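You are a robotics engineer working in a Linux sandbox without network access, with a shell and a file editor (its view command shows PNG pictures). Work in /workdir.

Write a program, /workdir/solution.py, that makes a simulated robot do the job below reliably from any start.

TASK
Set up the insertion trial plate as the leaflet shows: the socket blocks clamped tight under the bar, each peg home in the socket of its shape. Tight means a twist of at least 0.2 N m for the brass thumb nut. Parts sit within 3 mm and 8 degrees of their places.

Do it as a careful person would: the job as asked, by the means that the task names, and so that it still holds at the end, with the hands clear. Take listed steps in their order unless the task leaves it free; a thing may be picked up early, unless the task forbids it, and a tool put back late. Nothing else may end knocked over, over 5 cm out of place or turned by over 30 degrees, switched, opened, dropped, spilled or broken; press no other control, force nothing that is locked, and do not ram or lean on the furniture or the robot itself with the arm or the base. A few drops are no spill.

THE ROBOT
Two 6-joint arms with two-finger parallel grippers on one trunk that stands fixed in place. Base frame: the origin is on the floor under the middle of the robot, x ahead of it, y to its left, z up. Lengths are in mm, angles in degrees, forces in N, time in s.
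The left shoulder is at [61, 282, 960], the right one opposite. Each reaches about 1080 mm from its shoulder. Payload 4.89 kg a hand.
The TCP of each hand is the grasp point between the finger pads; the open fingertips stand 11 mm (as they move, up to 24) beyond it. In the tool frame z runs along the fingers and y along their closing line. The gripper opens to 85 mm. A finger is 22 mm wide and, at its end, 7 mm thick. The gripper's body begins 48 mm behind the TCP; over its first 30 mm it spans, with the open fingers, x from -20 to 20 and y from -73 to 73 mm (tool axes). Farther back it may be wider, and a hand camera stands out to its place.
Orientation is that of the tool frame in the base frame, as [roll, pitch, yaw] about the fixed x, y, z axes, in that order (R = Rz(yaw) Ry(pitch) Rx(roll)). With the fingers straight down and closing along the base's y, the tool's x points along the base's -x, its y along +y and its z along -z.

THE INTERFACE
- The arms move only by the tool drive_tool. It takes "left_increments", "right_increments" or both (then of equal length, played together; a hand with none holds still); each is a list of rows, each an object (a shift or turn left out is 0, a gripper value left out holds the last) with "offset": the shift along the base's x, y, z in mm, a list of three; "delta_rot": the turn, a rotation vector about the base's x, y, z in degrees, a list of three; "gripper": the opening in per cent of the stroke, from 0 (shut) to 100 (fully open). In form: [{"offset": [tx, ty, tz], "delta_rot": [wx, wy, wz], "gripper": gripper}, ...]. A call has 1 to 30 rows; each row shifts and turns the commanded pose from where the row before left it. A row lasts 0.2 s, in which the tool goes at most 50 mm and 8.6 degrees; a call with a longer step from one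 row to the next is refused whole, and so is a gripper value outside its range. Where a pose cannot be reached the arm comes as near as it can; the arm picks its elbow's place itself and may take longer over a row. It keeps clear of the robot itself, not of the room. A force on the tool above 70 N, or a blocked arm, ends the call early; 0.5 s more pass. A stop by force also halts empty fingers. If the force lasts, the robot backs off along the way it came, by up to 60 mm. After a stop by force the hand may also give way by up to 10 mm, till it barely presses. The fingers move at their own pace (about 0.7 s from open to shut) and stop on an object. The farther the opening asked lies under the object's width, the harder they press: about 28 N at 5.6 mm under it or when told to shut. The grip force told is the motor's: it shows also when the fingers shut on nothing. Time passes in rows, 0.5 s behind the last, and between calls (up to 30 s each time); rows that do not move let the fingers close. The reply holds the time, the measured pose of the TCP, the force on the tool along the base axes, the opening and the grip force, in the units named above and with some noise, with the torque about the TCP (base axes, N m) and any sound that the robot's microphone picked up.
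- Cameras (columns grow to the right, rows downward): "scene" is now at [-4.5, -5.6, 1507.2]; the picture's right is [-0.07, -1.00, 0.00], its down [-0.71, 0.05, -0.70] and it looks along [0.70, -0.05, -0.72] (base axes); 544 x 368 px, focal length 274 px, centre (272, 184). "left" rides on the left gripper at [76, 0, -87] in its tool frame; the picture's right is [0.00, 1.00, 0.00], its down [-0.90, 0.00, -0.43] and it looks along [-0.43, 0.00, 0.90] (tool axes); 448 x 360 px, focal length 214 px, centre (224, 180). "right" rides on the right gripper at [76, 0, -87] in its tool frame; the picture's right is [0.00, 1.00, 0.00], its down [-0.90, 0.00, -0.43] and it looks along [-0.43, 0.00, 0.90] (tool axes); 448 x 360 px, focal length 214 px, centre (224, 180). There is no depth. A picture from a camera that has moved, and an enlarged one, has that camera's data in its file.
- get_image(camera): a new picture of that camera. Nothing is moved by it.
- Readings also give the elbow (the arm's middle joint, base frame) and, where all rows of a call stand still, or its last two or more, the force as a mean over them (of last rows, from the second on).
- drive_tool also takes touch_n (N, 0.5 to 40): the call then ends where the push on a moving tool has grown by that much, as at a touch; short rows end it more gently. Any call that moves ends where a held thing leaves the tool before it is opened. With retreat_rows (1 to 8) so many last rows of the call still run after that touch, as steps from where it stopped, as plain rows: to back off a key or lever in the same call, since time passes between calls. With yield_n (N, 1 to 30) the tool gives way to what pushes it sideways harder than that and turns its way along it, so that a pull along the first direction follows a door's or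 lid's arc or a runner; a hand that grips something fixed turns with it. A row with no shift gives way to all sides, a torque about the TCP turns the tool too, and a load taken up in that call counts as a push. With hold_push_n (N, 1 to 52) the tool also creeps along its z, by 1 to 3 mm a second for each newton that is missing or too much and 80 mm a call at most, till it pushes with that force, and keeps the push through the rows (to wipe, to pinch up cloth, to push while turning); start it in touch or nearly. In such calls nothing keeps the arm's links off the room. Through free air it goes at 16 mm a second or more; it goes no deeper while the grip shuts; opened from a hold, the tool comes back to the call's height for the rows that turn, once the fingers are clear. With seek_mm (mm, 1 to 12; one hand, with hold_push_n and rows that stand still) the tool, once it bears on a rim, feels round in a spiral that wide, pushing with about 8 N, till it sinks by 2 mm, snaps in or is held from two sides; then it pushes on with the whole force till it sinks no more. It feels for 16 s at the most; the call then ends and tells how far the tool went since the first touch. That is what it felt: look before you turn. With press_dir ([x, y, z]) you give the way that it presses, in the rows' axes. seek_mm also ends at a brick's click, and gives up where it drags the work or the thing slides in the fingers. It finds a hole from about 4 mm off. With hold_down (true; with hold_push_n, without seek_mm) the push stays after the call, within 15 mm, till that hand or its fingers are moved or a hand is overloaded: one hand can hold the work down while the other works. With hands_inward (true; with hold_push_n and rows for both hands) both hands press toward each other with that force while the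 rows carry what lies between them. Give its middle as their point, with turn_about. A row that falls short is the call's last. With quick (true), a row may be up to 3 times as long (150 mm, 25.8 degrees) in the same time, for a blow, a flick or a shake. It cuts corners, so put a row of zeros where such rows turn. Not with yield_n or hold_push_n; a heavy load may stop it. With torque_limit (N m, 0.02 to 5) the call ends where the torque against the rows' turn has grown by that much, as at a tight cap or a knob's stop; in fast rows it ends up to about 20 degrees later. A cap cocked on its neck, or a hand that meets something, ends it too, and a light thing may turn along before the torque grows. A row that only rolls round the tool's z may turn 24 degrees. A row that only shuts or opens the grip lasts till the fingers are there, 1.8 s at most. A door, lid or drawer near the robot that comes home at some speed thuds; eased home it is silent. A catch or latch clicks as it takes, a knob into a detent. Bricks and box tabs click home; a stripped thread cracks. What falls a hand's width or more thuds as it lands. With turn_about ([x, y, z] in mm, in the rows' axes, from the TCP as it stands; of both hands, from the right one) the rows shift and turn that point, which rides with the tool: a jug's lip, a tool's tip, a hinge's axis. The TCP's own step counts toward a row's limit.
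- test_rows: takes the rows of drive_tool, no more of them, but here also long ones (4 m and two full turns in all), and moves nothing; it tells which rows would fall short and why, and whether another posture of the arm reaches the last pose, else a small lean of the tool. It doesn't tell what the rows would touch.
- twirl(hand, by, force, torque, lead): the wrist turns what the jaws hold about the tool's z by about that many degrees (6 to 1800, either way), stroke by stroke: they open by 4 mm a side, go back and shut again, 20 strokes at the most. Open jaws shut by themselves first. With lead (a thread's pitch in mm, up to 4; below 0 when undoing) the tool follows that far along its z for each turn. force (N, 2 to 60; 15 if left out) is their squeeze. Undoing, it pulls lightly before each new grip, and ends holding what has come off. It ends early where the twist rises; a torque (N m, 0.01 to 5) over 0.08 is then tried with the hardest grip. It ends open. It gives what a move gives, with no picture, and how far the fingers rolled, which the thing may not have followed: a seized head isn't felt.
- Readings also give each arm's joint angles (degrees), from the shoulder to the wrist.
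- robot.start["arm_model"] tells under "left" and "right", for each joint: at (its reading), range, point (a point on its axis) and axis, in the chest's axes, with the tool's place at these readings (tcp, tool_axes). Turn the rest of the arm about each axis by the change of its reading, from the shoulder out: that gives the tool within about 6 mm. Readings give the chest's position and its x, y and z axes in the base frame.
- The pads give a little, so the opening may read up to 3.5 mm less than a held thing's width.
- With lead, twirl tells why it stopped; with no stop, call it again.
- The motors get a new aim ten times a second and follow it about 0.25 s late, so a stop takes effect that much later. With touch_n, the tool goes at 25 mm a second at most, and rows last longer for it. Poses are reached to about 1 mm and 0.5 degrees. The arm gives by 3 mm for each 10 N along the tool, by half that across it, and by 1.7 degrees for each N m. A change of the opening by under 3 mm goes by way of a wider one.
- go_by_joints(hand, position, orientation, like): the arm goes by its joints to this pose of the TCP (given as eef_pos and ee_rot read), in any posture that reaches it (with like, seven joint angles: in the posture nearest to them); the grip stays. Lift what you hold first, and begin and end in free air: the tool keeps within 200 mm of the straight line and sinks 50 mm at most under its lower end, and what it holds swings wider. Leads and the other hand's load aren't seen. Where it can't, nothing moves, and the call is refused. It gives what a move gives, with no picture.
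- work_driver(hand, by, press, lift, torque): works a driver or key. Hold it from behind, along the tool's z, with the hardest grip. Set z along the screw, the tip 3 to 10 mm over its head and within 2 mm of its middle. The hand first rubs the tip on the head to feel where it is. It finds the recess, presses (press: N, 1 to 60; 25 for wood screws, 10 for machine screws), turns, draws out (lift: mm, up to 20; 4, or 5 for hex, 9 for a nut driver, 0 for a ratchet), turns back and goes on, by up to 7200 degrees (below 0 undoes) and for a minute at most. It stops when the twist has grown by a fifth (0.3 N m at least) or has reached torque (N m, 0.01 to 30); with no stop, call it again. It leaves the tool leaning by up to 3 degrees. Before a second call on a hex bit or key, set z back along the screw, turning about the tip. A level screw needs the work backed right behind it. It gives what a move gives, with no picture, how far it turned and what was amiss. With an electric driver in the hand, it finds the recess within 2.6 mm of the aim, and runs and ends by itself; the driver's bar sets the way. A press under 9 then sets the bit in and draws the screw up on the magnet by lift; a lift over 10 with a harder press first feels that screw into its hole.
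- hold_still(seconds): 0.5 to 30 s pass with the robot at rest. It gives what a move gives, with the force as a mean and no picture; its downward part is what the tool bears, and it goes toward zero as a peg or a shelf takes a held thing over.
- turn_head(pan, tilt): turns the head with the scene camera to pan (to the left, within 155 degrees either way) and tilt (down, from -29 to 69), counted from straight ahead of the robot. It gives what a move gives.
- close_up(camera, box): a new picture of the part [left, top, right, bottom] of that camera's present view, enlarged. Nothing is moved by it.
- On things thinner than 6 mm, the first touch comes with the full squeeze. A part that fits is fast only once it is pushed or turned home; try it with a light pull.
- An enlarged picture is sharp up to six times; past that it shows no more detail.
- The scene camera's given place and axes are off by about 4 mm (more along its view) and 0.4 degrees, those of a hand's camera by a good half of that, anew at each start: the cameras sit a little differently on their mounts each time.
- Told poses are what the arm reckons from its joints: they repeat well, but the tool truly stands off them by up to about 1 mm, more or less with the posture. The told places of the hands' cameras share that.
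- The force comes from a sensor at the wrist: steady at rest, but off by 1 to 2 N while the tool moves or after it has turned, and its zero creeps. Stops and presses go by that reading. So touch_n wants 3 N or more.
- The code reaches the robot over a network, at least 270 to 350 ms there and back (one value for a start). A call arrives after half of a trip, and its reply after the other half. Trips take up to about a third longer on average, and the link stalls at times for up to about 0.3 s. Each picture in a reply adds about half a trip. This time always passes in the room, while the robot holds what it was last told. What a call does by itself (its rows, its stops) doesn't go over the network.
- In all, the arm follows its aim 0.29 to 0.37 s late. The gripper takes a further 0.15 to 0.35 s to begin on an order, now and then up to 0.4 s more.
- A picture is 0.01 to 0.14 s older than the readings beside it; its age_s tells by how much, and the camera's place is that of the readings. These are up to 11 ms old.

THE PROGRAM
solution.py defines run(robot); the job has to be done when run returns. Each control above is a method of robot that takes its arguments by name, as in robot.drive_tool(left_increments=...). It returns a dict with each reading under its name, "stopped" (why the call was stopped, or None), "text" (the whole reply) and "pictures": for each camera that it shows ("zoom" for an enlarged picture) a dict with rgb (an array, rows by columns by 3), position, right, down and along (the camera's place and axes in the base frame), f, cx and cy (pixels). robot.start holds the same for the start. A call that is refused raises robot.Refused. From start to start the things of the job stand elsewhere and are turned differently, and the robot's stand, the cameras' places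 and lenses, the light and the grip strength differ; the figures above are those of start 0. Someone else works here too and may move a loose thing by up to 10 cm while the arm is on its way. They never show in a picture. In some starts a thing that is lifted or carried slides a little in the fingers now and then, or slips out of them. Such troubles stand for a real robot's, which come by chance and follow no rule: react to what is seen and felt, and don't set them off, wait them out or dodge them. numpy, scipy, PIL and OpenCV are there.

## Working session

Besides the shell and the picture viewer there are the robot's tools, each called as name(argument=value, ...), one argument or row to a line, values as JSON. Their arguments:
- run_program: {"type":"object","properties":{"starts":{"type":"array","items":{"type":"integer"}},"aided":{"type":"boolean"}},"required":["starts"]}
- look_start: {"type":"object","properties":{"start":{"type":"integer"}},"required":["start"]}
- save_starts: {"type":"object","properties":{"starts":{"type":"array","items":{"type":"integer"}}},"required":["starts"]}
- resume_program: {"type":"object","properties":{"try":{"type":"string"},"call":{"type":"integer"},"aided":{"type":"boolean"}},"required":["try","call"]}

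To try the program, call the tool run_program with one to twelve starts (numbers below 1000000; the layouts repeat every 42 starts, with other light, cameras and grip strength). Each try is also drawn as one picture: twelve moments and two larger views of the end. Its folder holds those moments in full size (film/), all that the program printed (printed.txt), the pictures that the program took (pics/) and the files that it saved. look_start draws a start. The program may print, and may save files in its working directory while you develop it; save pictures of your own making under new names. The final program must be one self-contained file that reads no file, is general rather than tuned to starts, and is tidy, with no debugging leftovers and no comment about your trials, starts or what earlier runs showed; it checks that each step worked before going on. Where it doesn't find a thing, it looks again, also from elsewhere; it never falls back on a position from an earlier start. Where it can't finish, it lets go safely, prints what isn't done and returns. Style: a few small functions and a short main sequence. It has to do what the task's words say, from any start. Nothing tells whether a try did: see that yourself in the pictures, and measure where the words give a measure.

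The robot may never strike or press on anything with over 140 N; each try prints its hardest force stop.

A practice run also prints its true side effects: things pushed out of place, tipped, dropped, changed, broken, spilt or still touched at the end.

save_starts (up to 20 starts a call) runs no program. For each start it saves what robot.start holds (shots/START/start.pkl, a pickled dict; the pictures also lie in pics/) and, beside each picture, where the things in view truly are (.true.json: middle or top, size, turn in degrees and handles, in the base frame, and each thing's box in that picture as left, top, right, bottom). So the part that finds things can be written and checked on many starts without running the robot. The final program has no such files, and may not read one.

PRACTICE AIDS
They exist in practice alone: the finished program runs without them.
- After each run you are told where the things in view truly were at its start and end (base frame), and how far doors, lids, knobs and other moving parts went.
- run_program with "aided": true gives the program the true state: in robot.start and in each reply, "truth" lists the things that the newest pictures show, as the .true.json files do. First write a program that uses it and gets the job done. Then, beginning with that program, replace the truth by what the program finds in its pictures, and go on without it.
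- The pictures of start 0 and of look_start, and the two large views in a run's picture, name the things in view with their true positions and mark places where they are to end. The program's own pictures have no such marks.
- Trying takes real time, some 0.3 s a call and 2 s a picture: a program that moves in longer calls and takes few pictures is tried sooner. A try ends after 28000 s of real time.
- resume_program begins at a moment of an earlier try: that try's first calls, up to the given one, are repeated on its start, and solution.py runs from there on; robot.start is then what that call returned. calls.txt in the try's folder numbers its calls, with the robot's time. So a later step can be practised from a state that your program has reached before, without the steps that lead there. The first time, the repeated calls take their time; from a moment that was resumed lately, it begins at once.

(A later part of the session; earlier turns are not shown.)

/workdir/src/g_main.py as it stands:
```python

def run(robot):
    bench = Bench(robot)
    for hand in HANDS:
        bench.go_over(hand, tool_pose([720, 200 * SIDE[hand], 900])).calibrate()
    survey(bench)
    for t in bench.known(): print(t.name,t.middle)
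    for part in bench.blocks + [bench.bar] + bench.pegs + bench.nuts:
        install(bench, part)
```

```bash
cd /workdir && wc -l src/* && cat mk.sh
```

```text
  313 src/a_shapes.py
  226 src/b_vision.py
  148 src/c_arm.py
  269 src/d_bench.py
  134 src/e_plan.py
  100 src/f_work.py
    9 src/g_main.py
   23 src/x1.py
   34 src/x2.py
   24 src/x3.py
   42 src/x4.py
    8 src/x5.py
   37 src/x_core.py
   50 src/x_dev.py
 1417 total
#!/bin/bash
# mk.sh [main file] : dev build
cd /workdir
cat src/a_shapes.py src/b_vision.py src/c_arm.py src/d_bench.py $(ls src/e_*.py src/f_*.py 2>/dev/null) > lib.py
cat lib.py ${1:-src/g_main.py} src/x_dev.py > solution.py
python -m pyflakes solution.py 2>/dev/null | head; python -c "import solution"
```

```bash
cd /workdir && cat src/a_shapes.py src/b_vision.py
```

```text
"""Sets up the insertion trial plate: socket blocks, clamp bar, thumb nuts, pegs.

Parts are found by matching the edges of their models to pictures: roughly with
the head camera, then closely with a hand camera. Lengths are in mm, angles in
degrees; a pose is a 4 x 4 matrix in the base frame.
"""
from dataclasses import dataclass, field
from functools import cache
from itertools import product
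from operator import itemgetter

import cv2
import numpy as np
from scipy.ndimage import maximum_filter
from scipy.spatial.transform import Rotation

# ------------------------------------------------------------------ poses

X, Y, Z = np.eye(3)


def shift(*offset):
    pose = np.eye(4)
    pose[:3, 3] = np.ravel(offset)
    return pose


def turn(rotvec):
    pose = np.eye(4)
    pose[:3, :3] = Rotation.from_rotvec(rotvec, degrees=True).as_matrix()
    return pose


def frame(origin, y_axis, z_axis):
    pose = shift(origin)
    pose[:3, :3] = np.column_stack([np.cross(y_axis, z_axis), y_axis, z_axis])
    return pose


def apply(pose, points):
    return np.asarray(points) @ pose[:3, :3].T + pose[:3, 3]


def raised(pose, height):
    return shift(0, 0, height) @ pose


def turn_about(pose, rotvec, point):
    return shift(point) @ turn(rotvec) @ shift(-np.asarray(point)) @ pose


def rotvec_between(start, end):
    return Rotation.from_matrix(end[:3, :3] @ start[:3, :3].T).as_rotvec(degrees=True)


def angle_between(start, end):
    return np.linalg.norm(rotvec_between(start, end))


def unit(vectors):
    return vectors / np.maximum(np.linalg.norm(vectors, axis=-1, keepdims=True), 1e-9)


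def grid(*axes):
    return np.stack(np.meshgrid(*axes, indexing="ij"), -1).reshape(-1, len(axes))


def span(half, step):
    return np.arange(-int(half / step), int(half / step) + 1) * float(step)


inv, first = np.linalg.inv, itemgetter(0)

# ------------------------------------------------------------------ models


def rectangle(x0, x1, y0, y1):
    return np.array([(x0, y0), (x1, y0), (x1, y1), (x0, y1)], float)


def arc(x, y, radius, start, end, pieces):
    angles = np.radians(np.linspace(start, end, pieces + 1))
    return np.column_stack([x + radius * np.cos(angles), y + radius * np.sin(angles)])


def circle(x, y, radius, pieces=24):
    return arc(x, y, radius / np.cos(np.pi / pieces), 0, 360, pieces)[:-1]


def side_normals(outline):
    along = unit(np.roll(outline, -1, 0) - outline)
    return np.column_stack([along[:, 1], -along[:, 0], np.zeros(len(outline))])


def grown(outline, by):
    after = side_normals(outline)[:, :2]
    before = np.roll(after, 1, 0)
    return outline + by * (before + after) / (1 + (before * after).sum(1, keepdims=True))


def edge(start, end, face_a, face_b, step, smooth=False):
    """Samples of an edge: point, direction, the normals of its two faces, smoothness."""
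    start, end = np.array(start, float), np.array(end, float)
    count = max(1, round(np.linalg.norm(end - start) / step))
    points = start + np.outer((np.arange(count) + 0.5) / count, end - start)
    return np.column_stack([points, np.tile([*unit(end - start), *face_a, *face_b, smooth], (count, 1))])


def rim(outline, z, step, up=1, inner=0, outer=0):
    """A level loop of edges; inner and outer tell how far the faces beside it lean outward."""
    def face(side, lean):
        return np.sin(np.radians(lean)) * side + np.cos(np.radians(lean)) * up * Z
    return np.vstack([edge([*a, z], [*b, z], face(side, inner), face(side, outer), step)
                      for a, b, side in zip(outline, np.roll(outline, -1, 0), side_normals(outline))])


def prism_edges(outline, z0, z1, step, chamfer=0.0):
    sides = side_normals(outline)
    edges = [edge([*corner, z0 + chamfer], [*corner, z1 - chamfer], a, b, 1.5 * step, a @ b > 0.8)
             for corner, a, b in zip(outline, np.roll(sides, 1, 0), sides)]
    for z, up in ((z0, -1), (z1, 1)):
        edges.append(rim(outline, z - up * chamfer, step, up, 45 if chamfer else 0, 90))
        if chamfer:
            edges.append(rim(grown(outline, -chamfer), z, step, up, 0, 45))
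    return np.vstack(edges)


class Prism:
    """A convex solid between two heights."""

    def __init__(self, outline, z0, z1):
        sides = side_normals(outline)
        self.normals = np.vstack([sides, Z, -Z])
        self.limits = np.append((sides[:, :2] * outline).sum(1), [z1, -z0])
        self.corners = np.array([[*corner, z] for z in (z0, z1) for corner in outline])

    def distance(self, points):
        return (points @ self.normals.T - self.limits).max(-1)

    def crossing(self, starts, ends, skin=0.0):
        """The shares of the way from each start to its end at which that line enters and leaves it."""
        room = self.limits - skin - starts @ self.normals.T
        rate = (ends - starts) @ self.normals.T + 1e-9
        return np.where(rate < 0, room / rate, 0).max(-1).clip(0), np.where(rate > 0, room / rate, 1).min(-1)


@dataclass(eq=False)
class Shape:
    edges: np.ndarray
    solids: list
    grips: list = field(default_factory=list)   # (point, closing direction, width)
    twins: list = field(default_factory=lambda: [np.eye(4)])   # turns that leave it the same
    fallen: list = field(default_factory=list)  # turns that lay it on another face

    @property
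    def corners(self):
        return np.vstack([solid.corners for solid in self.solids])

    def middle(self, pose):
        corners = apply(pose, self.corners)
        return (corners.min(0) + corners.max(0)) / 2

    def radius(self, pose):
        """How far it spreads around its middle, seen from above."""
        return np.linalg.norm((apply(pose, self.corners) - self.middle(pose))[:, :2], axis=1).max()

    def symmetry(self, pose):
        """How often it looks the same in a full turn about the vertical."""
        return sum((pose @ twin @ inv(pose))[2, 2] > 0.99 for twin in self.twins)

    def nearest_twin(self, pose, like):
        return min((pose @ twin for twin in self.twins), key=lambda twin: angle_between(twin, like))

    def resting(self, attitude):
        """The pose, turned by attitude, with the middle over the origin and the foot at z = 0."""
        corners = apply(attitude, self.corners)
        low, high = corners.min(0), corners.max(0)
        return shift(-(low[0] + high[0]) / 2, -(low[1] + high[1]) / 2, -low[2]) @ attitude


TABLE_Z = 740.0
PLATE_HEIGHT, POCKET_DEPTH = 12.0, 6.0
POCKET_YS, POCKET_X = (96, 32, -32, -96), 4.0
STUD_YS, STUD_X, STUD_HEIGHT = (146, -146), 27.0, 35.0
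BLOCK_HEIGHT, TONGUE_HEIGHT, SOCKET_DEPTH = 34.0, 14.0, 26.0
BAR_HEIGHT, NUT_HEIGHT, PEG_LENGTH = 12.0, 15.0, 60.0
GAP = 5.0   # between each open finger and the part
HALF_TURN = turn(180 * Z)
SECTIONS = {
    "arch": np.vstack([[(-8.5, -9), (8.5, -9)], arc(0, 0.5, 8.5, 0, 180, 8)]),
    "oval": np.vstack([arc(6, 0, 6, -90, 90, 6), arc(-6, 0, 6, 90, 270, 6)]),
    "keystone": np.array([(-6, -8), (6, -8), (11, 8), (-11, 8)], float),
    "diamond": np.array([(14, 0), (0, 10), (-14, 0), (0, -10)], float),
}
LEAFLET_ORDER = (("red", "arch"), ("green", "oval"), ("yellow", "keystone"), ("purple", "diamond"))


def plate_shape():
    """Its origin is the middle of the top face; the studs stand on the +x side."""
    outline = rectangle(-49, 49, -162, 162)
    edges = [rim(outline, 0, 3)]
    edges += [rim(rectangle(POCKET_X - 32.45, POCKET_X + 32.45, y - 21.45, y + 21.45), 0, 3) for y in POCKET_YS]
    edges += [rim(circle(x, y, 4, 12), 0, 3) for x in (-1, -35) for y in STUD_YS]
    edges += [edge([*corner, 6], [*corner, STUD_HEIGHT - 2], a, b, 3, True) for y in STUD_YS
              for ring in [circle(STUD_X, y, 2.98)]
              for corner, a, b in zip(ring, np.roll(side_normals(ring), 1, 0), side_normals(ring))]
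    studs = [Prism(circle(STUD_X, y, 3, 8), 0, STUD_HEIGHT) for y in STUD_YS]
    return Shape(np.vstack(edges), [Prism(outline, -PLATE_HEIGHT, 0)] + studs)


def block_shape(section):
    """Its origin lies under the socket; the tongue points along +y."""
    tower, tongue = rectangle(-20, 20, -20, 20), rectangle(-20, 20, 20, 42)
    edges = np.vstack([prism_edges(grown(tower, -0.35), 0.5, BLOCK_HEIGHT - 0.1, 3),
                       prism_edges(grown(tongue, -0.4), 0.5, TONGUE_HEIGHT - 0.1, 3)])
    seam = (abs(edges[:, 1] - 20) < 0.5) & (edges[:, 2] < TONGUE_HEIGHT)
    edges = np.vstack([edges[~seam], rim(grown(section, 1.38), BLOCK_HEIGHT, 2)])
    return Shape(edges, [Prism(tower, 0, BLOCK_HEIGHT), Prism(tongue, 0, TONGUE_HEIGHT)],
                 grips=[((0, 0, 22), X, 40), ((0, 0, 24), Y, 40)],
                 fallen=[turn(90 * Y), turn(-90 * Y), turn(90 * X), turn(180 * Y), turn(-135 * X)])


def peg_shape(section):
    sides = side_normals(section)
    lengths = np.linalg.norm(np.roll(section, -1, 0) - section, axis=1)
    flats = sides[lengths > 8]
    grips = [((0, 0, 48), a, np.ptp(section @ a[:2])) for i, a in enumerate(flats)
             if (flats[i + 1:] @ a < -0.999).any()]
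    same = all(np.linalg.norm(section + corner, axis=1).min() < 0.01 for corner in section)
    twins = [np.eye(4), HALF_TURN] if same else [np.eye(4)]
    twins += [shift(0, 0, PEG_LENGTH) @ turn(180 * Y) @ twin for twin in twins]
    return Shape(prism_edges(section, 0.1, PEG_LENGTH - 0.1, 2, chamfer=1.0), [Prism(section, 0, PEG_LENGTH)],
                 grips, twins, [inv(frame([0, 0, 0], Z, -side)) for side in flats if side[0] > -0.01])


def bar_shape():
    beam, handle = rectangle(-158, 158, -7.5, 7.5), rectangle(-22, 22, -7, 7)
    edges = [prism_edges(grown(beam, -0.25), 0.2, BAR_HEIGHT - 0.25, 4),
             prism_edges(grown(handle, -0.3), BAR_HEIGHT, 39.8, 2)]
    edges += [rim(circle(x, 0, 3.5, 8), BAR_HEIGHT, 3) for x in STUD_YS]
    return Shape(np.vstack(edges), [Prism(beam, 0, BAR_HEIGHT), Prism(handle, BAR_HEIGHT, 40)],
                 grips=[((0, 0, 33), Y, 14)], twins=[np.eye(4), HALF_TURN],
                 fallen=[turn(90 * X)])


def nut_shape():
    head, hub = circle(0, 0, 12.4, 32), circle(0, 0, 7.1, 16)
    edges = [prism_edges(head, 5, NUT_HEIGHT, 2.5), prism_edges(hub, 0, 5, 2.5),
             rim(circle(0, 0, 3.8, 16), NUT_HEIGHT, 2), rim(circle(0, 0, 3.8, 16), 0, 2, up=-1)]
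    return Shape(np.vstack(edges), [Prism(circle(0, 0, 12.4, 12), 5, NUT_HEIGHT), Prism(circle(0, 0, 7, 8), 0, 5)],
                 grips=[((0, 0, 7.5), X, 25)], twins=[turn(a * Z) for a in range(0, 360, 30)],
                 fallen=[turn(180 * X), turn(90 * X)])


def holder_shape():
    flange, body = rectangle(-106, 106, -25, 25), rectangle(-100, 100, -20, 20)
    edges = [prism_edges(flange, 0, 3, 6), prism_edges(body, 3, 18, 6)]
    return Shape(np.vstack(edges), [Prism(flange, 0, 3), Prism(body, 0, 18)], twins=[np.eye(4), HALF_TURN])


def leaflet_shape():
    """The sheet, with a margin, and the room behind it; the origin is the middle of its foot."""
    outline = rectangle(-6, 150, -222, 222)
    return Shape(prism_edges(outline, 0, 305, 10), [Prism(outline, -70, 305)])


def any_peg_shape():
    """A round rod that looks enough like every peg to spot one."""
    section = circle(0, 0, 10, 12)
    return Shape(prism_edges(section, 0, PEG_LENGTH, 3), [Prism(section, 0, PEG_LENGTH)])


def pad_marks():
    """The light side faces of the fully open finger pads, in the tool frame."""
    edges = []
    for side in (-1, 1):
        inner, outer, back = side * 44.27, side * 49.38, side * 42.79
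        edges += [edge([11, y, -23], [11, y, 4], X, X, 1) for y in (inner, outer)]
        edges += [edge([11, inner + side, z], [11, outer - side, z], X, X, 0.25) for z in (-25.45, 8.6)]
        edges.append(edge([-11, back, -18], [-11, back, 2], X, X, 1))
    return Shape(np.vstack(edges), [])


PLATE, BAR, NUT = plate_shape(), bar_shape(), nut_shape()
HOLDER, LEAFLET, ANY_PEG, PADS = holder_shape(), leaflet_shape(), any_peg_shape(), pad_marks()
BLOCKS = {colour: block_shape(SECTIONS[name]) for colour, name in LEAFLET_ORDER}
PEGS = {name: peg_shape(section) for name, section in SECTIONS.items()}


def fingertip(opening):
    """How far the fingertips stand beyond the TCP; they swing on an arc."""
    return np.sqrt(57.15 ** 2 - (opening / 2 - 5.7) ** 2) - 32.7


def hand_solids(opening, tip):
    """The fingers, the body and the camera, in the tool frame."""
    half, wide = opening / 2, min(opening / 2 + 50, 74)
    finger = [(11, 7.5, 8, 0), (11, 15, 35, 8), (20, 19, 47, 35), (20, min(36, 74 - half), 62, 47)]
    solids = [Prism(rectangle(-x, x, half, half + y) * side, tip - z0, tip - z1)
              for x, y, z0, z1 in finger for side in (1, -1)]
    return solids + [Prism(rectangle(-20, 20, -wide, wide), -78, -48), Prism(rectangle(-40, 40, -70, 70), -150, -78),
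                     Prism(rectangle(40, 102, -28, 28), -125, -70)]


@cache
def hand_points(width):
    """Points all through the hand, with its fingers ready to grip this width."""
    points = []
    for solid in hand_solids(width + 2 * GAP, fingertip(width)):
        low, high = solid.corners.min(0), solid.corners.max(0)
        step = 5 if high[2] > -20 else 11
        points.append(grid(*(np.linspace(a, b, int((b - a) / step) + 2) for a, b in zip(low, high))))
    return np.vstack(points)

# ------------------------------------------------------------------ edge matching

DIRECTIONS, FAR = 12, 3000.0


def disc(radius):
    return cv2.getStructuringElement(cv2.MORPH_ELLIPSE, (2 * radius + 1,) * 2)


class View:
    """A picture and its camera, whose pose has x to the right, y down and z along the view."""

    def __init__(self, picture, camera):
        self.rgb = np.asarray(picture["rgb"], np.float32)
        self.camera, self.focal = camera, picture["f"]
        self.centre = np.array([picture["cx"], picture["cy"]]) - 0.5
        self.size = np.array(self.rgb.shape[1::-1])
        self.clear = np.zeros(self.rgb.shape[:2], np.float32)   # how deep each pixel sees
        self.clear[3:-3, 3:-3] = FAR
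        self.smooth = cv2.GaussianBlur(self.rgb, (0, 0), 0.8)
        self.maps = {}

    def project(self, points):
        local = (points - self.camera[:3, 3]) @ self.camera[:3, :3]
        return self.centre + self.focal * local[..., :2] / np.maximum(local[..., 2:], 1)

    def scale(self, points):
        """Pixels to the mm at these points."""
        return self.focal / np.maximum((points - self.camera[:3, 3]) @ self.camera[:3, 2], 1)

    def cover(self, solids, pose):
        """Marks what lies behind these solids as not to be seen."""
        to_solid = inv(pose) @ self.camera
        for solid in solids:
            corners = self.project(apply(pose, solid.corners))
            (x0, y0), (x1, y1) = np.clip([corners.min(0) - 4, corners.max(0) + 5], 0, self.size).astype(int)
            rays = grid(*(np.arange(a, b) - c for a, b, c in zip((x0, y0), (x1, y1), self.centre)), [self.focal])
            enter, leave = solid.crossing(to_solid[:3, 3], apply(to_solid, rays * FAR / self.focal), skin=-0.5)
            patch = self.clear[y0:y1, x0:x1].T
            patch[:] = np.minimum(patch, np.where(enter < leave, enter * FAR + 2, FAR).reshape(patch.shape))

    def lookup(self, points):
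        """The rows and columns at which these points appear, and whether they are in plain view."""
        cols, rows = np.clip(self.project(points) + 0.5, 0, self.size - 1).astype(int).T
        return rows, cols, self.focal / self.scale(points) < self.clear[rows, cols]

    def edge_map(self, slack):
        """For each direction, how surely (0 to 1) a sharp edge lies within slack pixels."""
        if slack in self.maps:
            return self.maps[slack]
        if slack:
            maps = [cv2.blur(cv2.dilate(layer, disc(slack)), (slack | 1,) * 2) for layer in self.edge_map(0)]
        else:
            detail = cv2.GaussianBlur(self.rgb, (0, 0), 1.0) - cv2.GaussianBlur(self.rgb, (0, 0), 4.0)
            gx, gy = (cv2.Sobel(detail, cv2.CV_32F, *order) / 8 for order in ((1, 0), (0, 1)))
            xx, xy, yy = (cv2.GaussianBlur((a * b).sum(2), (0, 0), 1.0) for a, b in ((gx, gx), (gx, gy), (gy, gy)))
            self.noise = max(float(np.percentile(np.sqrt(xx + yy), 35)), 0.15)
            maps = []
            for angle in np.arange(DIRECTIONS) * np.pi / DIRECTIONS:
                c, s = float(np.cos(angle)), float(np.sin(angle))
                across = np.maximum(c * c * xx + 2 * c * s * xy + s * s * yy, 0)
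                strength = np.sqrt(across) - 1.7 * np.sqrt(np.maximum(xx + yy - across, 0))
                strength = np.maximum(strength, 0)
                maps.append(strength / (strength + 1.5 * self.noise))
        self.maps[slack] = np.array(maps)
        return self.maps[slack]


def visible_edges(shape, pose, view):
    """The model's edge points that face the camera, and their normals in the picture."""
    eye = apply(inv(pose), view.camera[:3, 3])
    edges = shape.edges
    a, b = (((eye - edges[:, :3]) * edges[:, k:k + 3]).sum(1) > 0 for k in (6, 9))
    edges = edges[np.where(edges[:, 12] > 0, a != b, a | b)]
    for solid in shape.solids:
        enter, leave = solid.crossing(edges[:, :3], eye, skin=0.5)
        edges = edges[enter >= leave]
    points = apply(pose, edges[:, :3])
    along = (view.project(points + edges[:, 3:6] @ pose[:3, :3].T) - view.project(points))
    plain = np.linalg.norm(along, axis=1) > 0.2 * view.scale(points)
    return points[plain], unit(along[plain, ::-1] * [1, -1])


def scores(shape, views, pose, shifts, slack):
    """For each shift of the pose, the share of the model's edges that the views show."""
    total, count = np.zeros((2, len(shifts)))
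    for view in views:
        points, normals = visible_edges(shape, pose, view)
        if slack > 0.5 and len(points) > 120:
            points, normals = (a[::len(a) // 120 + 1] for a in (points, normals))
        if not len(points):
            continue
        layers = np.round(np.arctan2(normals[:, 1], normals[:, 0]) / np.pi * DIRECTIONS).astype(int) % DIRECTIONS
        maps = view.edge_map(int(min(round(slack * np.median(view.scale(points))), 9)))
        width, height = view.size.tolist()
        lens = view.camera[:3, :3] @ np.array([[view.focal, 0, 0], [0, view.focal, 0], [*view.centre + 0.5, 1]])
        start, moves = np.float32((points - view.camera[:3, 3]) @ lens).T, np.float32(shifts @ lens).T
        for begin in range(0, len(shifts), 256):
            some = slice(begin, begin + 256)
            u, v, depth = start[:, None] + moves[:, some, None]
            pixels = (np.clip(v / depth, 0, height - 1).astype(np.int32) * width
                      + np.clip(u / depth, 0, width - 1).astype(np.int32))
            seen = abs(depth) < view.clear.take(pixels)
            total[some] += (maps.take(pixels + np.int32(layers * height * width)) * seen).sum(1)
            count[some] += seen.sum(1)
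    return total / (count + 10)


def search(shape, views, poses, shifts, slack):
    """The best shift of each of these poses, as (score, pose), best first."""
    found = []
    for pose in poses:
        result = scores(shape, views, pose, shifts, slack)
        found.append((result.max(), shift(shifts[result.argmax()]) @ pose))
    return sorted(found, key=first, reverse=True)


def nearest_edges(view, pixels, normals, reach):
    """How far along the normals the clearest near edge lies, in pixels, and how clear it is."""
    steps = span(reach + 1.5, 0.5)
    profile = 0
    for aside in (-1.2, 0, 1.2):
        at = pixels[:, None] + normals[:, None] * steps[:, None] + aside * normals[:, None, ::-1] * [1, -1]
        profile += cv2.remap(view.smooth, *at.astype(np.float32).transpose(2, 0, 1), cv2.INTER_LINEAR) / 3
    slope = np.linalg.norm(profile[:, 2:] - profile[:, :-2], axis=2)
    before, here, after, steps = slope[:, :-2], slope[:, 1:-1], slope[:, 2:], steps[2:-2]
    view.edge_map(0)
    clear = (here ** 2 / (here ** 2 + (5 * view.noise) ** 2)) * (here > before) * (here >= after)
    best = np.arange(len(pixels)), (clear * np.exp(-(steps / reach) ** 2)).argmax(1)
    bend = np.minimum(before[best] - 2 * here[best] + after[best], -1e-6)
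    return steps[best[1]] + np.clip(0.25 * (before[best] - after[best]) / bend, -0.5, 0.5), clear[best]


def refine(shape, views, pose, axes, doubt):
    """Least squares fit to the nearest edges. doubt tells how far the pose is likely to be
    off, in mm along and in degrees about the axes of the frame axes."""
    moved, doubt = np.zeros(6), np.array(doubt, float)
    origin, basis = axes[:3, 3], axes[:3, :3]
    for reach in (0.8, 0.6, 0.45, 0.35, 0.35):
        normal, pull = np.diag(doubt ** -2), -moved / doubt ** 2
        for view in views:
            points, normals = visible_edges(shape, pose, view)
            seen = view.lookup(points)[2]
            if not seen.any():
                continue
            points, normals = points[seen], normals[seen]
            pixels, scale = view.project(points), np.median(view.scale(points))
            reach_px = max(reach * scale, 1.2)
            offsets, clear = nearest_edges(view, pixels, normals, reach_px)
            motions = [*basis.T] + [np.cross(np.radians(axis), points - origin) for axis in basis.T]
            slopes = np.column_stack([((view.project(points + 0.01 * motion) - pixels) * normals).sum(1) * 100
                                      for motion in motions])
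            weights = clear / (1 + (2 * offsets / reach_px) ** 2) / (0.7 ** 2 + (0.15 * scale) ** 2)
            normal += slopes.T @ (slopes * weights[:, None])
            pull += slopes.T @ (offsets * weights)
        step = np.linalg.solve(normal, pull)
        moved += step
        pose = shift(basis @ step[:3]) @ turn_about(pose, basis @ step[3:], origin)
    return pose


def match(shape, views, pose):
    """By how much the views show more of the model's edges at this pose than beside it."""
    beside = np.array([[*spot, 0] for radius in (4, 8) for spot in circle(0, 0, radius, 8)])
    result = scores(shape, views, pose, np.vstack([np.zeros(3), beside]), 0)
    return result[0] - np.median(result[1:])


def fit(shape, views, pose, axes, leeway):
    """Fits a thing that lies within leeway of pose: mm along and degrees about the axes of
    the frame axes. Returns (match, pose)."""
    leeway, origin, basis = np.array(leeway, float), axes[:3, 3], axes[:3, :3]
    step = min(np.degrees(0.6 / np.linalg.norm(apply(pose, shape.corners) - origin, axis=1).max()), 2.5)
    shifts = grid(*(span(most, 0.7) for most in leeway[:3]))
    found = []
    for angles in grid(*(span(most, step) for most in leeway[3:])):
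        turned = turn_about(pose, basis @ angles, origin)
        far = ((shifts / leeway[:3]) ** 2).sum(1) + ((angles / leeway[3:]) ** 2).sum()
        result = scores(shape, views, turned, shifts @ basis.T, 0.3) - 0.02 * far
        found.append((result.max(), shift(basis @ shifts[result.argmax()]) @ turned))
    pose = refine(shape, views, max(found, key=first)[1], axes, np.minimum(leeway / 2, 2))
    return match(shape, views, pose), pose


def settle(shape, views, pose):
    """Fits a thing at rest that is within 2 mm of pose. Returns (match, pose)."""
    yaw = min(np.degrees(2.2 / shape.radius(pose)), 8) if shape.symmetry(pose) < 9 else 0.1
    return fit(shape, views, pose, shift(shape.middle(pose)), (2.2, 2.2, 1.5, 0.15, 0.15, yaw))


def find(shape, views, spots, attitudes):
    """Looks for a thing that rests on one of these spots, in one of these attitudes and
    turned any way about the vertical. Returns (match, pose)."""
    found, centre = [], spots.mean(0)
    for attitude in attitudes:
        rest = shape.resting(attitude)
        alike = shape.symmetry(attitude)
        yaws = np.arange(0, 360 / alike, min(np.degrees(2.2 / shape.radius(rest)), 8)) if alike < 9 else [0]
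        found += search(shape, views, [shift(centre) @ turn(yaw * Z) @ rest for yaw in yaws], spots - centre, 1.2)
    distinct = []
    for _, pose in sorted(found, key=first, reverse=True)[:30]:
        if len(distinct) < 4 and all(angle_between(pose, other) > 15 for other in distinct):
            distinct.append(pose)
    return max((settle(shape, views, pose) for pose in distinct), key=first)


MOUNT = shift(75.9, 0, -87) @ turn(-25.5 * Y) @ turn(90 * Z)


def told_camera(picture):
    camera = shift(picture["position"])
    axes = np.column_stack([picture["right"], picture["down"], picture["along"]])
    camera[:3, :3] = Rotation.from_matrix(axes).as_matrix()
    return camera


def fit_mount(pictures):
    """The hand camera's true pose in the tool frame, from pictures of the open fingers."""
    views = [View(picture, MOUNT) for picture in pictures]
    coarse = grid(span(8, 0.8), span(8, 0.8), span(15, 1.0)) @ MOUNT[:3, :3].T
    pose = search(PADS, views, [np.eye(4)], coarse, 0.5)[0][1]
    pose = search(PADS, views, [pose], grid(span(1, 0.25), span(1, 0.25), span(2, 0.4)) @ MOUNT[:3, :3].T, 0)[0][1]
    pose = refine(PADS, views, pose, np.eye(4), (2, 2, 2, 0.25, 0.25, 0.25))
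    return match(PADS, views, pose), inv(pose) @ MOUNT
```

```bash
cd /workdir && cat src/c_arm.py src/d_bench.py
```

```text
# ------------------------------------------------------------------ the arms

HANDS = ("left", "right")
SIDE = {"left": 1, "right": -1}
ARM_LENGTH, WRIST_LIMIT, STROKE = 812.0, 168.0, 85.0
TRAVEL_Z = TABLE_Z + 92     # nothing on the table but the leaflet reaches this high
STILL = [{}, {}]


class Mishap(Exception):
    """A step didn't work; it may be tried anew."""


def shoulder(hand):
    return np.array([60.0, 420 * SIDE[hand], 960])


def posture(hand, tools):
    """For tool poses: the distance from shoulder to wrist, the wrist's height,
    the heading of the arm, and the angle of its last joint."""
    across, along = tools[..., :3, 0], tools[..., :3, 2]
    pivot = tools[..., :3, 3] - 242 * along - shoulder(hand)
    distance = np.maximum(np.linalg.norm(pivot[..., :2], axis=-1), 140)
    heading = np.arctan2(pivot[..., 1], pivot[..., 0]) + SIDE[hand] * np.arcsin(133 / distance)
    ahead = np.stack([np.cos(heading), np.sin(heading), 0 * heading], -1)
    link = unit(np.cross(along, np.cross(Z, ahead)))
    wrist = pivot - 100 * link
    twist = np.arctan2((np.cross(link, across) * along).sum(-1), -(across * link).sum(-1))
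    length = np.hypot((wrist * ahead).sum(-1), wrist[..., 2])
    return length, shoulder(hand)[2] + wrist[..., 2], np.degrees(heading), np.degrees(twist)


def reachable(hand, tools):
    length, height, _, twist = posture(hand, tools)
    return (length > 300) & (length < ARM_LENGTH) & (height > TABLE_Z + 135) & (abs(twist) < WRIST_LIMIT)


def lean_of(tool):
    """The level rotation vector that leans a tool which points straight down into this one."""
    axis = np.cross(-Z, tool[:3, 2])
    return unit(axis) * np.degrees(np.arctan2(np.linalg.norm(axis), -tool[2, 2]))


def yaw_of(hand, tool):
    """The tool's turn about the vertical, counted the way round that its last joint goes."""
    upright = turn(-lean_of(tool)) @ tool
    yaw = np.degrees(np.arctan2(-upright[1, 0], -upright[0, 0]))
    expected = sum(posture(hand, tool)[2:])
    return expected + (yaw - expected + 180) % 360 - 180


def tool_pose(position, lean=(0, 0, 0), yaw=0):
    return shift(position) @ turn(lean) @ turn(yaw * Z) @ turn(180 * Y)


def poses_between(hand, start, end, step):
    """Poses along a straight line, turning the way that keeps the last joint in its range."""
    a, b = (np.concatenate([pose[:3, 3], lean_of(pose), [yaw_of(hand, pose)]]) for pose in (start, end))
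    angle = np.linalg.norm((b - a)[3:5]) + abs(b[6] - a[6])
    count = int(max(np.linalg.norm((b - a)[:3]) / step, angle / 8) + 1)
    return [tool_pose(s[:3], s[3:6], s[6]) for s in np.linspace(a, b, count + 1)]


def viewpoint(hand, point, height=TRAVEL_Z + 15):
    """A tool pose at this height from which the open hand's camera sees the point, or None."""
    outward = unit((point - shoulder(hand)) * [1, 1, 0])
    for lean in (0, 10, 20, 30):
        tool = tool_pose([0, 0, height], lean * np.cross(outward, Z))
        eye, ray = apply(tool, MOUNT[:3, 3]), tool[:3, :3] @ [-0.36, 0, 1]
        tool = shift(point - eye - ray * (point[2] - eye[2]) / ray[2]) @ tool
        if reachable(hand, tool):
            return tool
    return None


def zoom(robot, camera, whole, point, radius):
    """An enlarged part of the whole view of this camera that shows at least radius around the point."""
    extent = whole.size * np.clip(radius * whole.scale(point) / whole.size[1], 1 / 12, 1 / 2)
    centre = np.clip(whole.project(point), extent, whole.size - extent)
    box = np.round([*(centre - extent), *(centre + extent)]).astype(int).tolist()
    return robot.close_up(camera=camera, box=box)["pictures"]["zoom"]


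class Arm:
    def __init__(self, robot, hand):
        self.robot, self.hand = robot, hand
        self.mount = MOUNT
        self.load, self.load_pose = None, None  # the held part, and its pose in the tool frame
        self.lens = robot.start["pictures"][hand]
        self.note(robot.start)

    def note(self, reply):
        self.tool = shift(reply[self.hand + "_eef_pos"])
        self.tool[:3, :3] = Rotation.from_euler("xyz", reply[self.hand + "_ee_rot"], degrees=True).as_matrix()
        self.opening = reply[self.hand + "_opening"]
        self.force = np.array(reply[self.hand + "_force"])
        return reply.get("stopped")

    def drive(self, rows, **options):
        """Plays rows of drive_tool. Returns why they were stopped, or None."""
        for begin in range(0, len(rows), 30):
            stopped = self.note(self.robot.drive_tool(**{self.hand + "_increments": rows[begin:begin + 30]}, **options))
            if stopped:
                return stopped
        return None

    def move(self, waypoints, step=45.0, **options):
        rows = []
        for start, end in zip([self.tool] + waypoints, waypoints):
            poses = poses_between(self.hand, start, end, step)
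            rows += [{"offset": (b[:3, 3] - a[:3, 3]).tolist(), "delta_rot": rotvec_between(a, b).tolist()}
                     for a, b in zip(poses, poses[1:])]
        return self.drive(rows + STILL, **options)

    def set_opening(self, opening):
        self.drive([{"gripper": float(np.clip(100 * opening / STROKE, 0, 100))}])

    @property
    def solids(self):
        return hand_solids(self.opening, fingertip(self.opening))

    def outline(self):
        """The corners of the hand and of what it holds, in the tool frame."""
        corners = [solid.corners for solid in self.solids]
        return np.vstack(corners + ([apply(self.load_pose, self.load.shape.corners)] if self.load else []))

    def picture(self, point, radius):
        picture = zoom(self.robot, self.hand, View(self.lens, self.tool @ self.mount), point, radius)
        self.tool = told_camera(picture) @ inv(MOUNT)
        return picture

    def look(self, point, radius, things):
        """A view of what lies within radius of the point, but not behind the hand or these things."""
        picture = self.picture(point, radius)
        view = View(picture, self.tool @ self.mount)
        view.cover(self.solids[:-2], self.tool)
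        for thing in things:
            view.cover(thing.shape.solids, thing.pose)
        return view

    def calibrate(self):
        """Finds the camera's true place on the hand from the open fingers."""
        pictures = [self.picture(apply(self.tool, [5, 47 * side, -8]), 22) for side in (-1, 1)]
        score, mount = fit_mount(pictures)
        if score > 0.3:
            self.mount = mount
        return score > 0.3

# ------------------------------------------------------------------ the bench

TABLE_X, TABLE_Y = (556, 1100), (-720, 640)
PAINTS = {  # hue, saturation and brightness (that of the mat is 1), each from, to
    "red": ((340, 370), (0.5, 1), (0.2, 9)),
    "orange": ((10, 32), (0.55, 1), (0.2, 9)),
    "brass": ((28, 64), (0.33, 1), (0.2, 9)),
    "yellow": ((32, 62), (0.55, 1), (0.3, 9)),
    "green": ((105, 170), (0.42, 1), (0.12, 9)),
    "purple": ((238, 305), (0.38, 1), (0.2, 9)),
    "black": ((0, 360), (0, 0.6), (0, 0.36)),
}
GOOD_MATCH = 0.25


@dataclass(eq=False)
class Thing:
    name: str
    shape: Shape
    paint: str = None           # the steel pegs have none
    seat: "Thing" = None        # what it is fitted to
    place: np.ndarray = None    # its pose there, in the frame of the seat
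    depth: float = 0.0          # how far above its place it first meets the seat
    pose: np.ndarray = None     # where it is, if that is known
    home: bool = False

    @property
    def goal(self):
        return self.seat.pose @ self.place

    @property
    def middle(self):
        return self.shape.middle(self.pose)

    def distance(self, points):
        local = apply(inv(self.pose), points)
        return np.min([solid.distance(local) for solid in self.shape.solids], 0)


class Bench:
    """The two arms, and what is known of the things on the table."""

    def __init__(self, robot):
        self.robot = robot
        self.arms = {hand: Arm(robot, hand) for hand in HANDS}
        self.plate, self.holder = Thing("plate", PLATE), Thing("peg holder", HOLDER, "orange")
        self.leaflet = Thing("leaflet", LEAFLET)
        self.blocks = [Thing(f"{colour} block", BLOCKS[colour], colour, self.plate,
                             shift(POCKET_X - 11, y, -POCKET_DEPTH) @ turn(-90 * Z), POCKET_DEPTH)
                       for (colour, _), y in zip(LEAFLET_ORDER, POCKET_YS)]
        level = TONGUE_HEIGHT - POCKET_DEPTH
        self.bar = Thing("bar", BAR, "black", self.plate, shift(STUD_X, 0, level) @ turn(90 * Z), STUD_HEIGHT - level)
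        level += BAR_HEIGHT
        self.nuts = [Thing(f"{hand} nut", NUT, "brass", self.plate, shift(STUD_X, y, level), STUD_HEIGHT - level)
                     for hand, y in zip(HANDS, STUD_YS)]
        self.pegs = [Thing(f"{name} peg", PEGS[name], None, block, shift(0, 0, BLOCK_HEIGHT - SOCKET_DEPTH), SOCKET_DEPTH)
                     for (_, name), block in zip(LEAFLET_ORDER, self.blocks)]
        self.parts = self.blocks + [self.bar] + self.nuts + self.pegs

    def known(self, *but):
        things = [self.plate, self.holder, self.leaflet] + self.parts
        return [thing for thing in things if thing.pose is not None and thing not in but]

    def spots_around(self, point, radius, step=2):
        """Points near this one on which a thing may stand: on the table, the plate or the holder."""
        spots = grid(point[0] + span(radius, step), point[1] + span(radius, step), [TABLE_Z])
        if self.plate.pose is not None:
            x, y, _ = apply(inv(self.plate.pose), spots).T
            pocket = (abs(x - POCKET_X) < 31) & (abs(y[:, None] - POCKET_YS).min(1) < 20)
            spots[:, 2] += (self.plate.distance(spots + Z) < 0) * (PLATE_HEIGHT - POCKET_DEPTH * pocket)
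        if self.holder.pose is not None:
            spots[:, 2] += (self.holder.distance(spots + 9 * Z) < -5) * 4
        return spots

    def aloft(self, arm, tool):
        """The pose over this one at which the hand and its load pass above the things."""
        outline = arm.outline()
        tool = raised(tool, max(0, TRAVEL_Z - apply(tool, outline)[:, 2].min()))
        inward = unit((shoulder(arm.hand) - tool[:3, 3]) * [1, 1, 0])
        for _ in range(40):
            if self.leaflet.pose is not None and self.leaflet.distance(apply(tool, outline)).min() < 1:
                tool = shift(-3 * X) @ tool
            elif posture(arm.hand, tool)[0] > ARM_LENGTH:
                tool = shift(3 * inward) @ tool
            else:
                break
        return tool

    def travel(self, arm, target):
        """Straight up out of the things, and then to above the target."""
        start = self.aloft(arm, arm.tool)
        rise = [raised(arm.tool, min(start[2, 3] - arm.tool[2, 3], 40))]
        path = poses_between(arm.hand, start, self.aloft(arm, target), 42)
        stopped = arm.move(rise + [self.aloft(arm, pose) for pose in path], 49)
        if stopped:
            raise Mishap(f"the {arm.hand} arm was stopped: {stopped}")

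    def park(self, hand):
        rest = tool_pose([430, 590 * SIDE[hand], 1020])
        if np.linalg.norm((self.arms[hand].tool - rest)[:3, 3]) > 20:
            self.travel(self.arms[hand], rest)

    def go_over(self, hand, target):
        """Parks the other arm and takes this one, with open fingers, to above the target."""
        self.park(HANDS[hand == HANDS[0]])
        arm = self.arms[hand]
        self.travel(arm, target)
        if arm.opening < STROKE - 3:
            arm.set_opening(STROKE)
        return arm

    def view_of(self, point, radius, height=TRAVEL_Z + 15):
        """A view of the point from the hand on its side, or None if that can't get there."""
        hand = HANDS[int(point[1] < 0)]
        tool = viewpoint(hand, point, height)
        return None if tool is None else self.go_over(hand, tool).look(point, radius, self.known(self.plate))


# ------------------------------------------------------------------ finding things


def head_views(bench):
    for hand in HANDS:
        bench.park(hand)
    bench.robot.turn_head(pan=0, tilt=44)
    whole = bench.robot.get_image(camera="scene")["pictures"]["scene"]
    centres = [np.array([775, y, TABLE_Z + 20]) for y in (380, -40, -460)]
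    pictures = [zoom(bench.robot, "scene", View(whole, told_camera(whole)), at, 205) for at in centres]
    return [View(picture, told_camera(picture)) for picture in pictures]


def hand_views(bench):
    centres = [np.array([x, y, TABLE_Z]) for y in (450, 150, -150, -450) for x in (680, 900)]
    return [view for view in (bench.view_of(at, 190, TABLE_Z + 260) for at in centres) if view]


def table_map(views, xs, ys, z):
    """The table seen from above, as hue, saturation and brightness (the usual one is 1)."""
    points = grid(xs, ys, [z])
    rgb = np.full((len(points), 3), np.nan, np.float32)
    for view in views:
        rows, cols, seen = view.lookup(points)
        rgb[seen] = view.smooth[rows[seen], cols[seen]]
    rgb[np.isnan(rgb[:, 0])] = np.nanmedian(rgb, 0)
    hsv = cv2.cvtColor(rgb.reshape(len(xs), len(ys), 3), cv2.COLOR_RGB2HSV)
    hsv[..., 2] /= np.median(hsv[..., 2])
    return points.reshape(hsv.shape), hsv


def blobs(points, mask):
    """The points of each connected patch of the mask."""
    mask = cv2.morphologyEx(mask.astype(np.uint8), cv2.MORPH_CLOSE, np.ones((3, 3)))
    count, labels = cv2.connectedComponents(cv2.morphologyEx(mask, cv2.MORPH_OPEN, np.ones((3, 3))))
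    return [points[labels == label] for label in range(1, count)]


def find_plate(bench, views):
    """Also shifts the views so that they agree with the hand's close look at the plate."""
    middle = shift(850, 0, TABLE_Z + PLATE_HEIGHT)
    poses = [middle @ turn(yaw * Z) for yaw in span(15, 1.5)]
    rough = search(PLATE, views, poses, grid(span(150, 4), span(300, 4), [0]), 2.5)[0][1]
    close = bench.view_of(rough[:3, 3], 150)
    if close:
        poses = [rough @ turn(yaw * Z) for yaw in span(2.5, 0.5)]
        pose = search(PLATE, [close], poses, grid(span(26, 2), span(26, 2), [0]), 1.2)[0][1]
        score, pose = settle(PLATE, [close], pose)
        if score > GOOD_MATCH:
            bench.plate.pose = pose
            for view in views:
                view.camera = shift((pose - rough)[:3, 3]) @ view.camera


def find_leaflet(bench, views):
    """Its foot is the near side of the big white patch; from there it leans back."""
    points, hsv = table_map(views, np.arange(880, 1300, 3), np.arange(*TABLE_Y, 3), TABLE_Z)
    white = (hsv[..., 1] < 0.3) & (hsv[..., 2] > 0.82 * np.percentile(hsv[..., 2], 96))
    behind = bench.plate.distance(points + [-20, 0, 6]) > 0
    patches = [patch for patch in blobs(points, white & behind) if np.ptp(patch[:, 1]) > 100 and len(patch) > 300]
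    if patches:
        hull = cv2.convexHull(np.vstack(patches)[:, :2].astype(np.float32))
        outline = cv2.approxPolyDP(hull, 8, True)[:, 0].astype(float)
        sides = np.roll(outline, -1, 0) - outline
        near = sides[:, 1].argmin()
        foot = [*outline[near] + sides[near] / 2, TABLE_Z]
        bench.leaflet.pose = frame(foot, unit(np.append(-sides[near], 0)), Z) @ turn(25 * Y)


def painted_spots(views, thing):
    """Where the views show patches of the thing's colour, those of about its size first."""
    points, hsv = table_map(views, np.arange(*TABLE_X, 2), np.arange(*TABLE_Y, 2), TABLE_Z + 12)
    (low, high), *others = PAINTS[thing.paint]
    mask = (hsv[..., 0] - low) % 360 <= high - low
    for channel, (low, high) in enumerate(others, 1):
        mask &= (hsv[..., channel] >= low) & (hsv[..., channel] <= high)
    length, width, height = np.ptp(thing.shape.solids[0].corners, axis=0)
    area = max(length, width) * (min(length, width) + height)
    sized = [(abs(np.log(4 * len(patch) / area)), patch.mean(0)) for patch in blobs(points, mask)]
    return [spot for misfit, spot in sorted(sized, key=first) if misfit < 1.5]


def peg_spots(bench, views):
    """Where the views show something like a standing peg, the clearest first."""
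    xs, found = np.arange(*TABLE_X, 3), []
    for y in range(*TABLE_Y, 150):
        spots = bench.spots_around([830, y + 75], 273, 3).reshape(183, 183, 3)[:, 60:-60]
        centre = spots.mean((0, 1))
        result = scores(ANY_PEG, views, shift(centre), (spots - centre).reshape(-1, 3), 2).reshape(spots.shape[:2])
        peaks = (result == maximum_filter(result, 11)) & (result > 0.3)
        peaks[:, :6] = peaks[:, -7:] = False
        found += zip(result[peaks], spots[peaks] + PEG_LENGTH / 2 * Z)
    return [spot for _, spot in sorted(found, key=first, reverse=True)]


def unclaimed(bench, spots, things):
    """Those spots at which no other known thing is."""
    others = [other for other in bench.known(bench.plate, bench.holder, *things)]
    return [spot for spot in spots if all(other.distance(spot) > (14 if things[0].paint is None else 3) for other in others)]


def inspect(bench, things, spot):
    """Takes a close look at the spot. Returns (match, thing, pose) for the best of these things."""
    size = max(thing.shape.radius(np.eye(4)) for thing in things)
    view = bench.view_of(spot, min(size + 42, 170))
    if view is None:
        return 0, things[0], None
    spots = bench.spots_around(spot, 20 + size / 10)
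    found = [(*find(thing.shape, [view], spots, [np.eye(4)]), thing) for thing in things]
    score, pose, thing = max(found, key=first)
    return score, thing, pose


def find_painted(bench, views, thing):
    for spot in unclaimed(bench, painted_spots(views, thing), [thing])[:4]:
        score, _, pose = inspect(bench, [thing], spot)
        if score > GOOD_MATCH:
            thing.pose = pose
            return


def find_pegs(bench, views):
    """Each missing peg is taken to be where it matches best, and better than the other pegs."""
    best = {peg: 0 for peg in bench.pegs if peg.pose is None}
    spots = unclaimed(bench, peg_spots(bench, views), list(best))[:len(best) + 6]
    for spot in spots:
        score, peg, pose = inspect(bench, list(best), spot)
        if score > max(best[peg], GOOD_MATCH):
            best[peg], peg.pose = score, pose
        if min(best.values()) > 1.6 * GOOD_MATCH:
            return


def survey(bench):
    """Finds the things whose places aren't known: from the head, and failing that from the hands."""
    for take_views in (head_views, hand_views):
        views = take_views(bench)
        if bench.plate.pose is None:
            find_plate(bench, views)
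        if bench.plate.pose is None:
            continue
        if bench.leaflet.pose is None:
            find_leaflet(bench, views)
        for thing in bench.blocks + [bench.bar, bench.holder] + bench.nuts:
            if thing.pose is None:
                find_painted(bench, views, thing)
        if any(peg.pose is None for peg in bench.pegs):
            find_pegs(bench, views)
        if all(thing.pose is not None for thing in [bench.plate] + bench.parts):
            return
```

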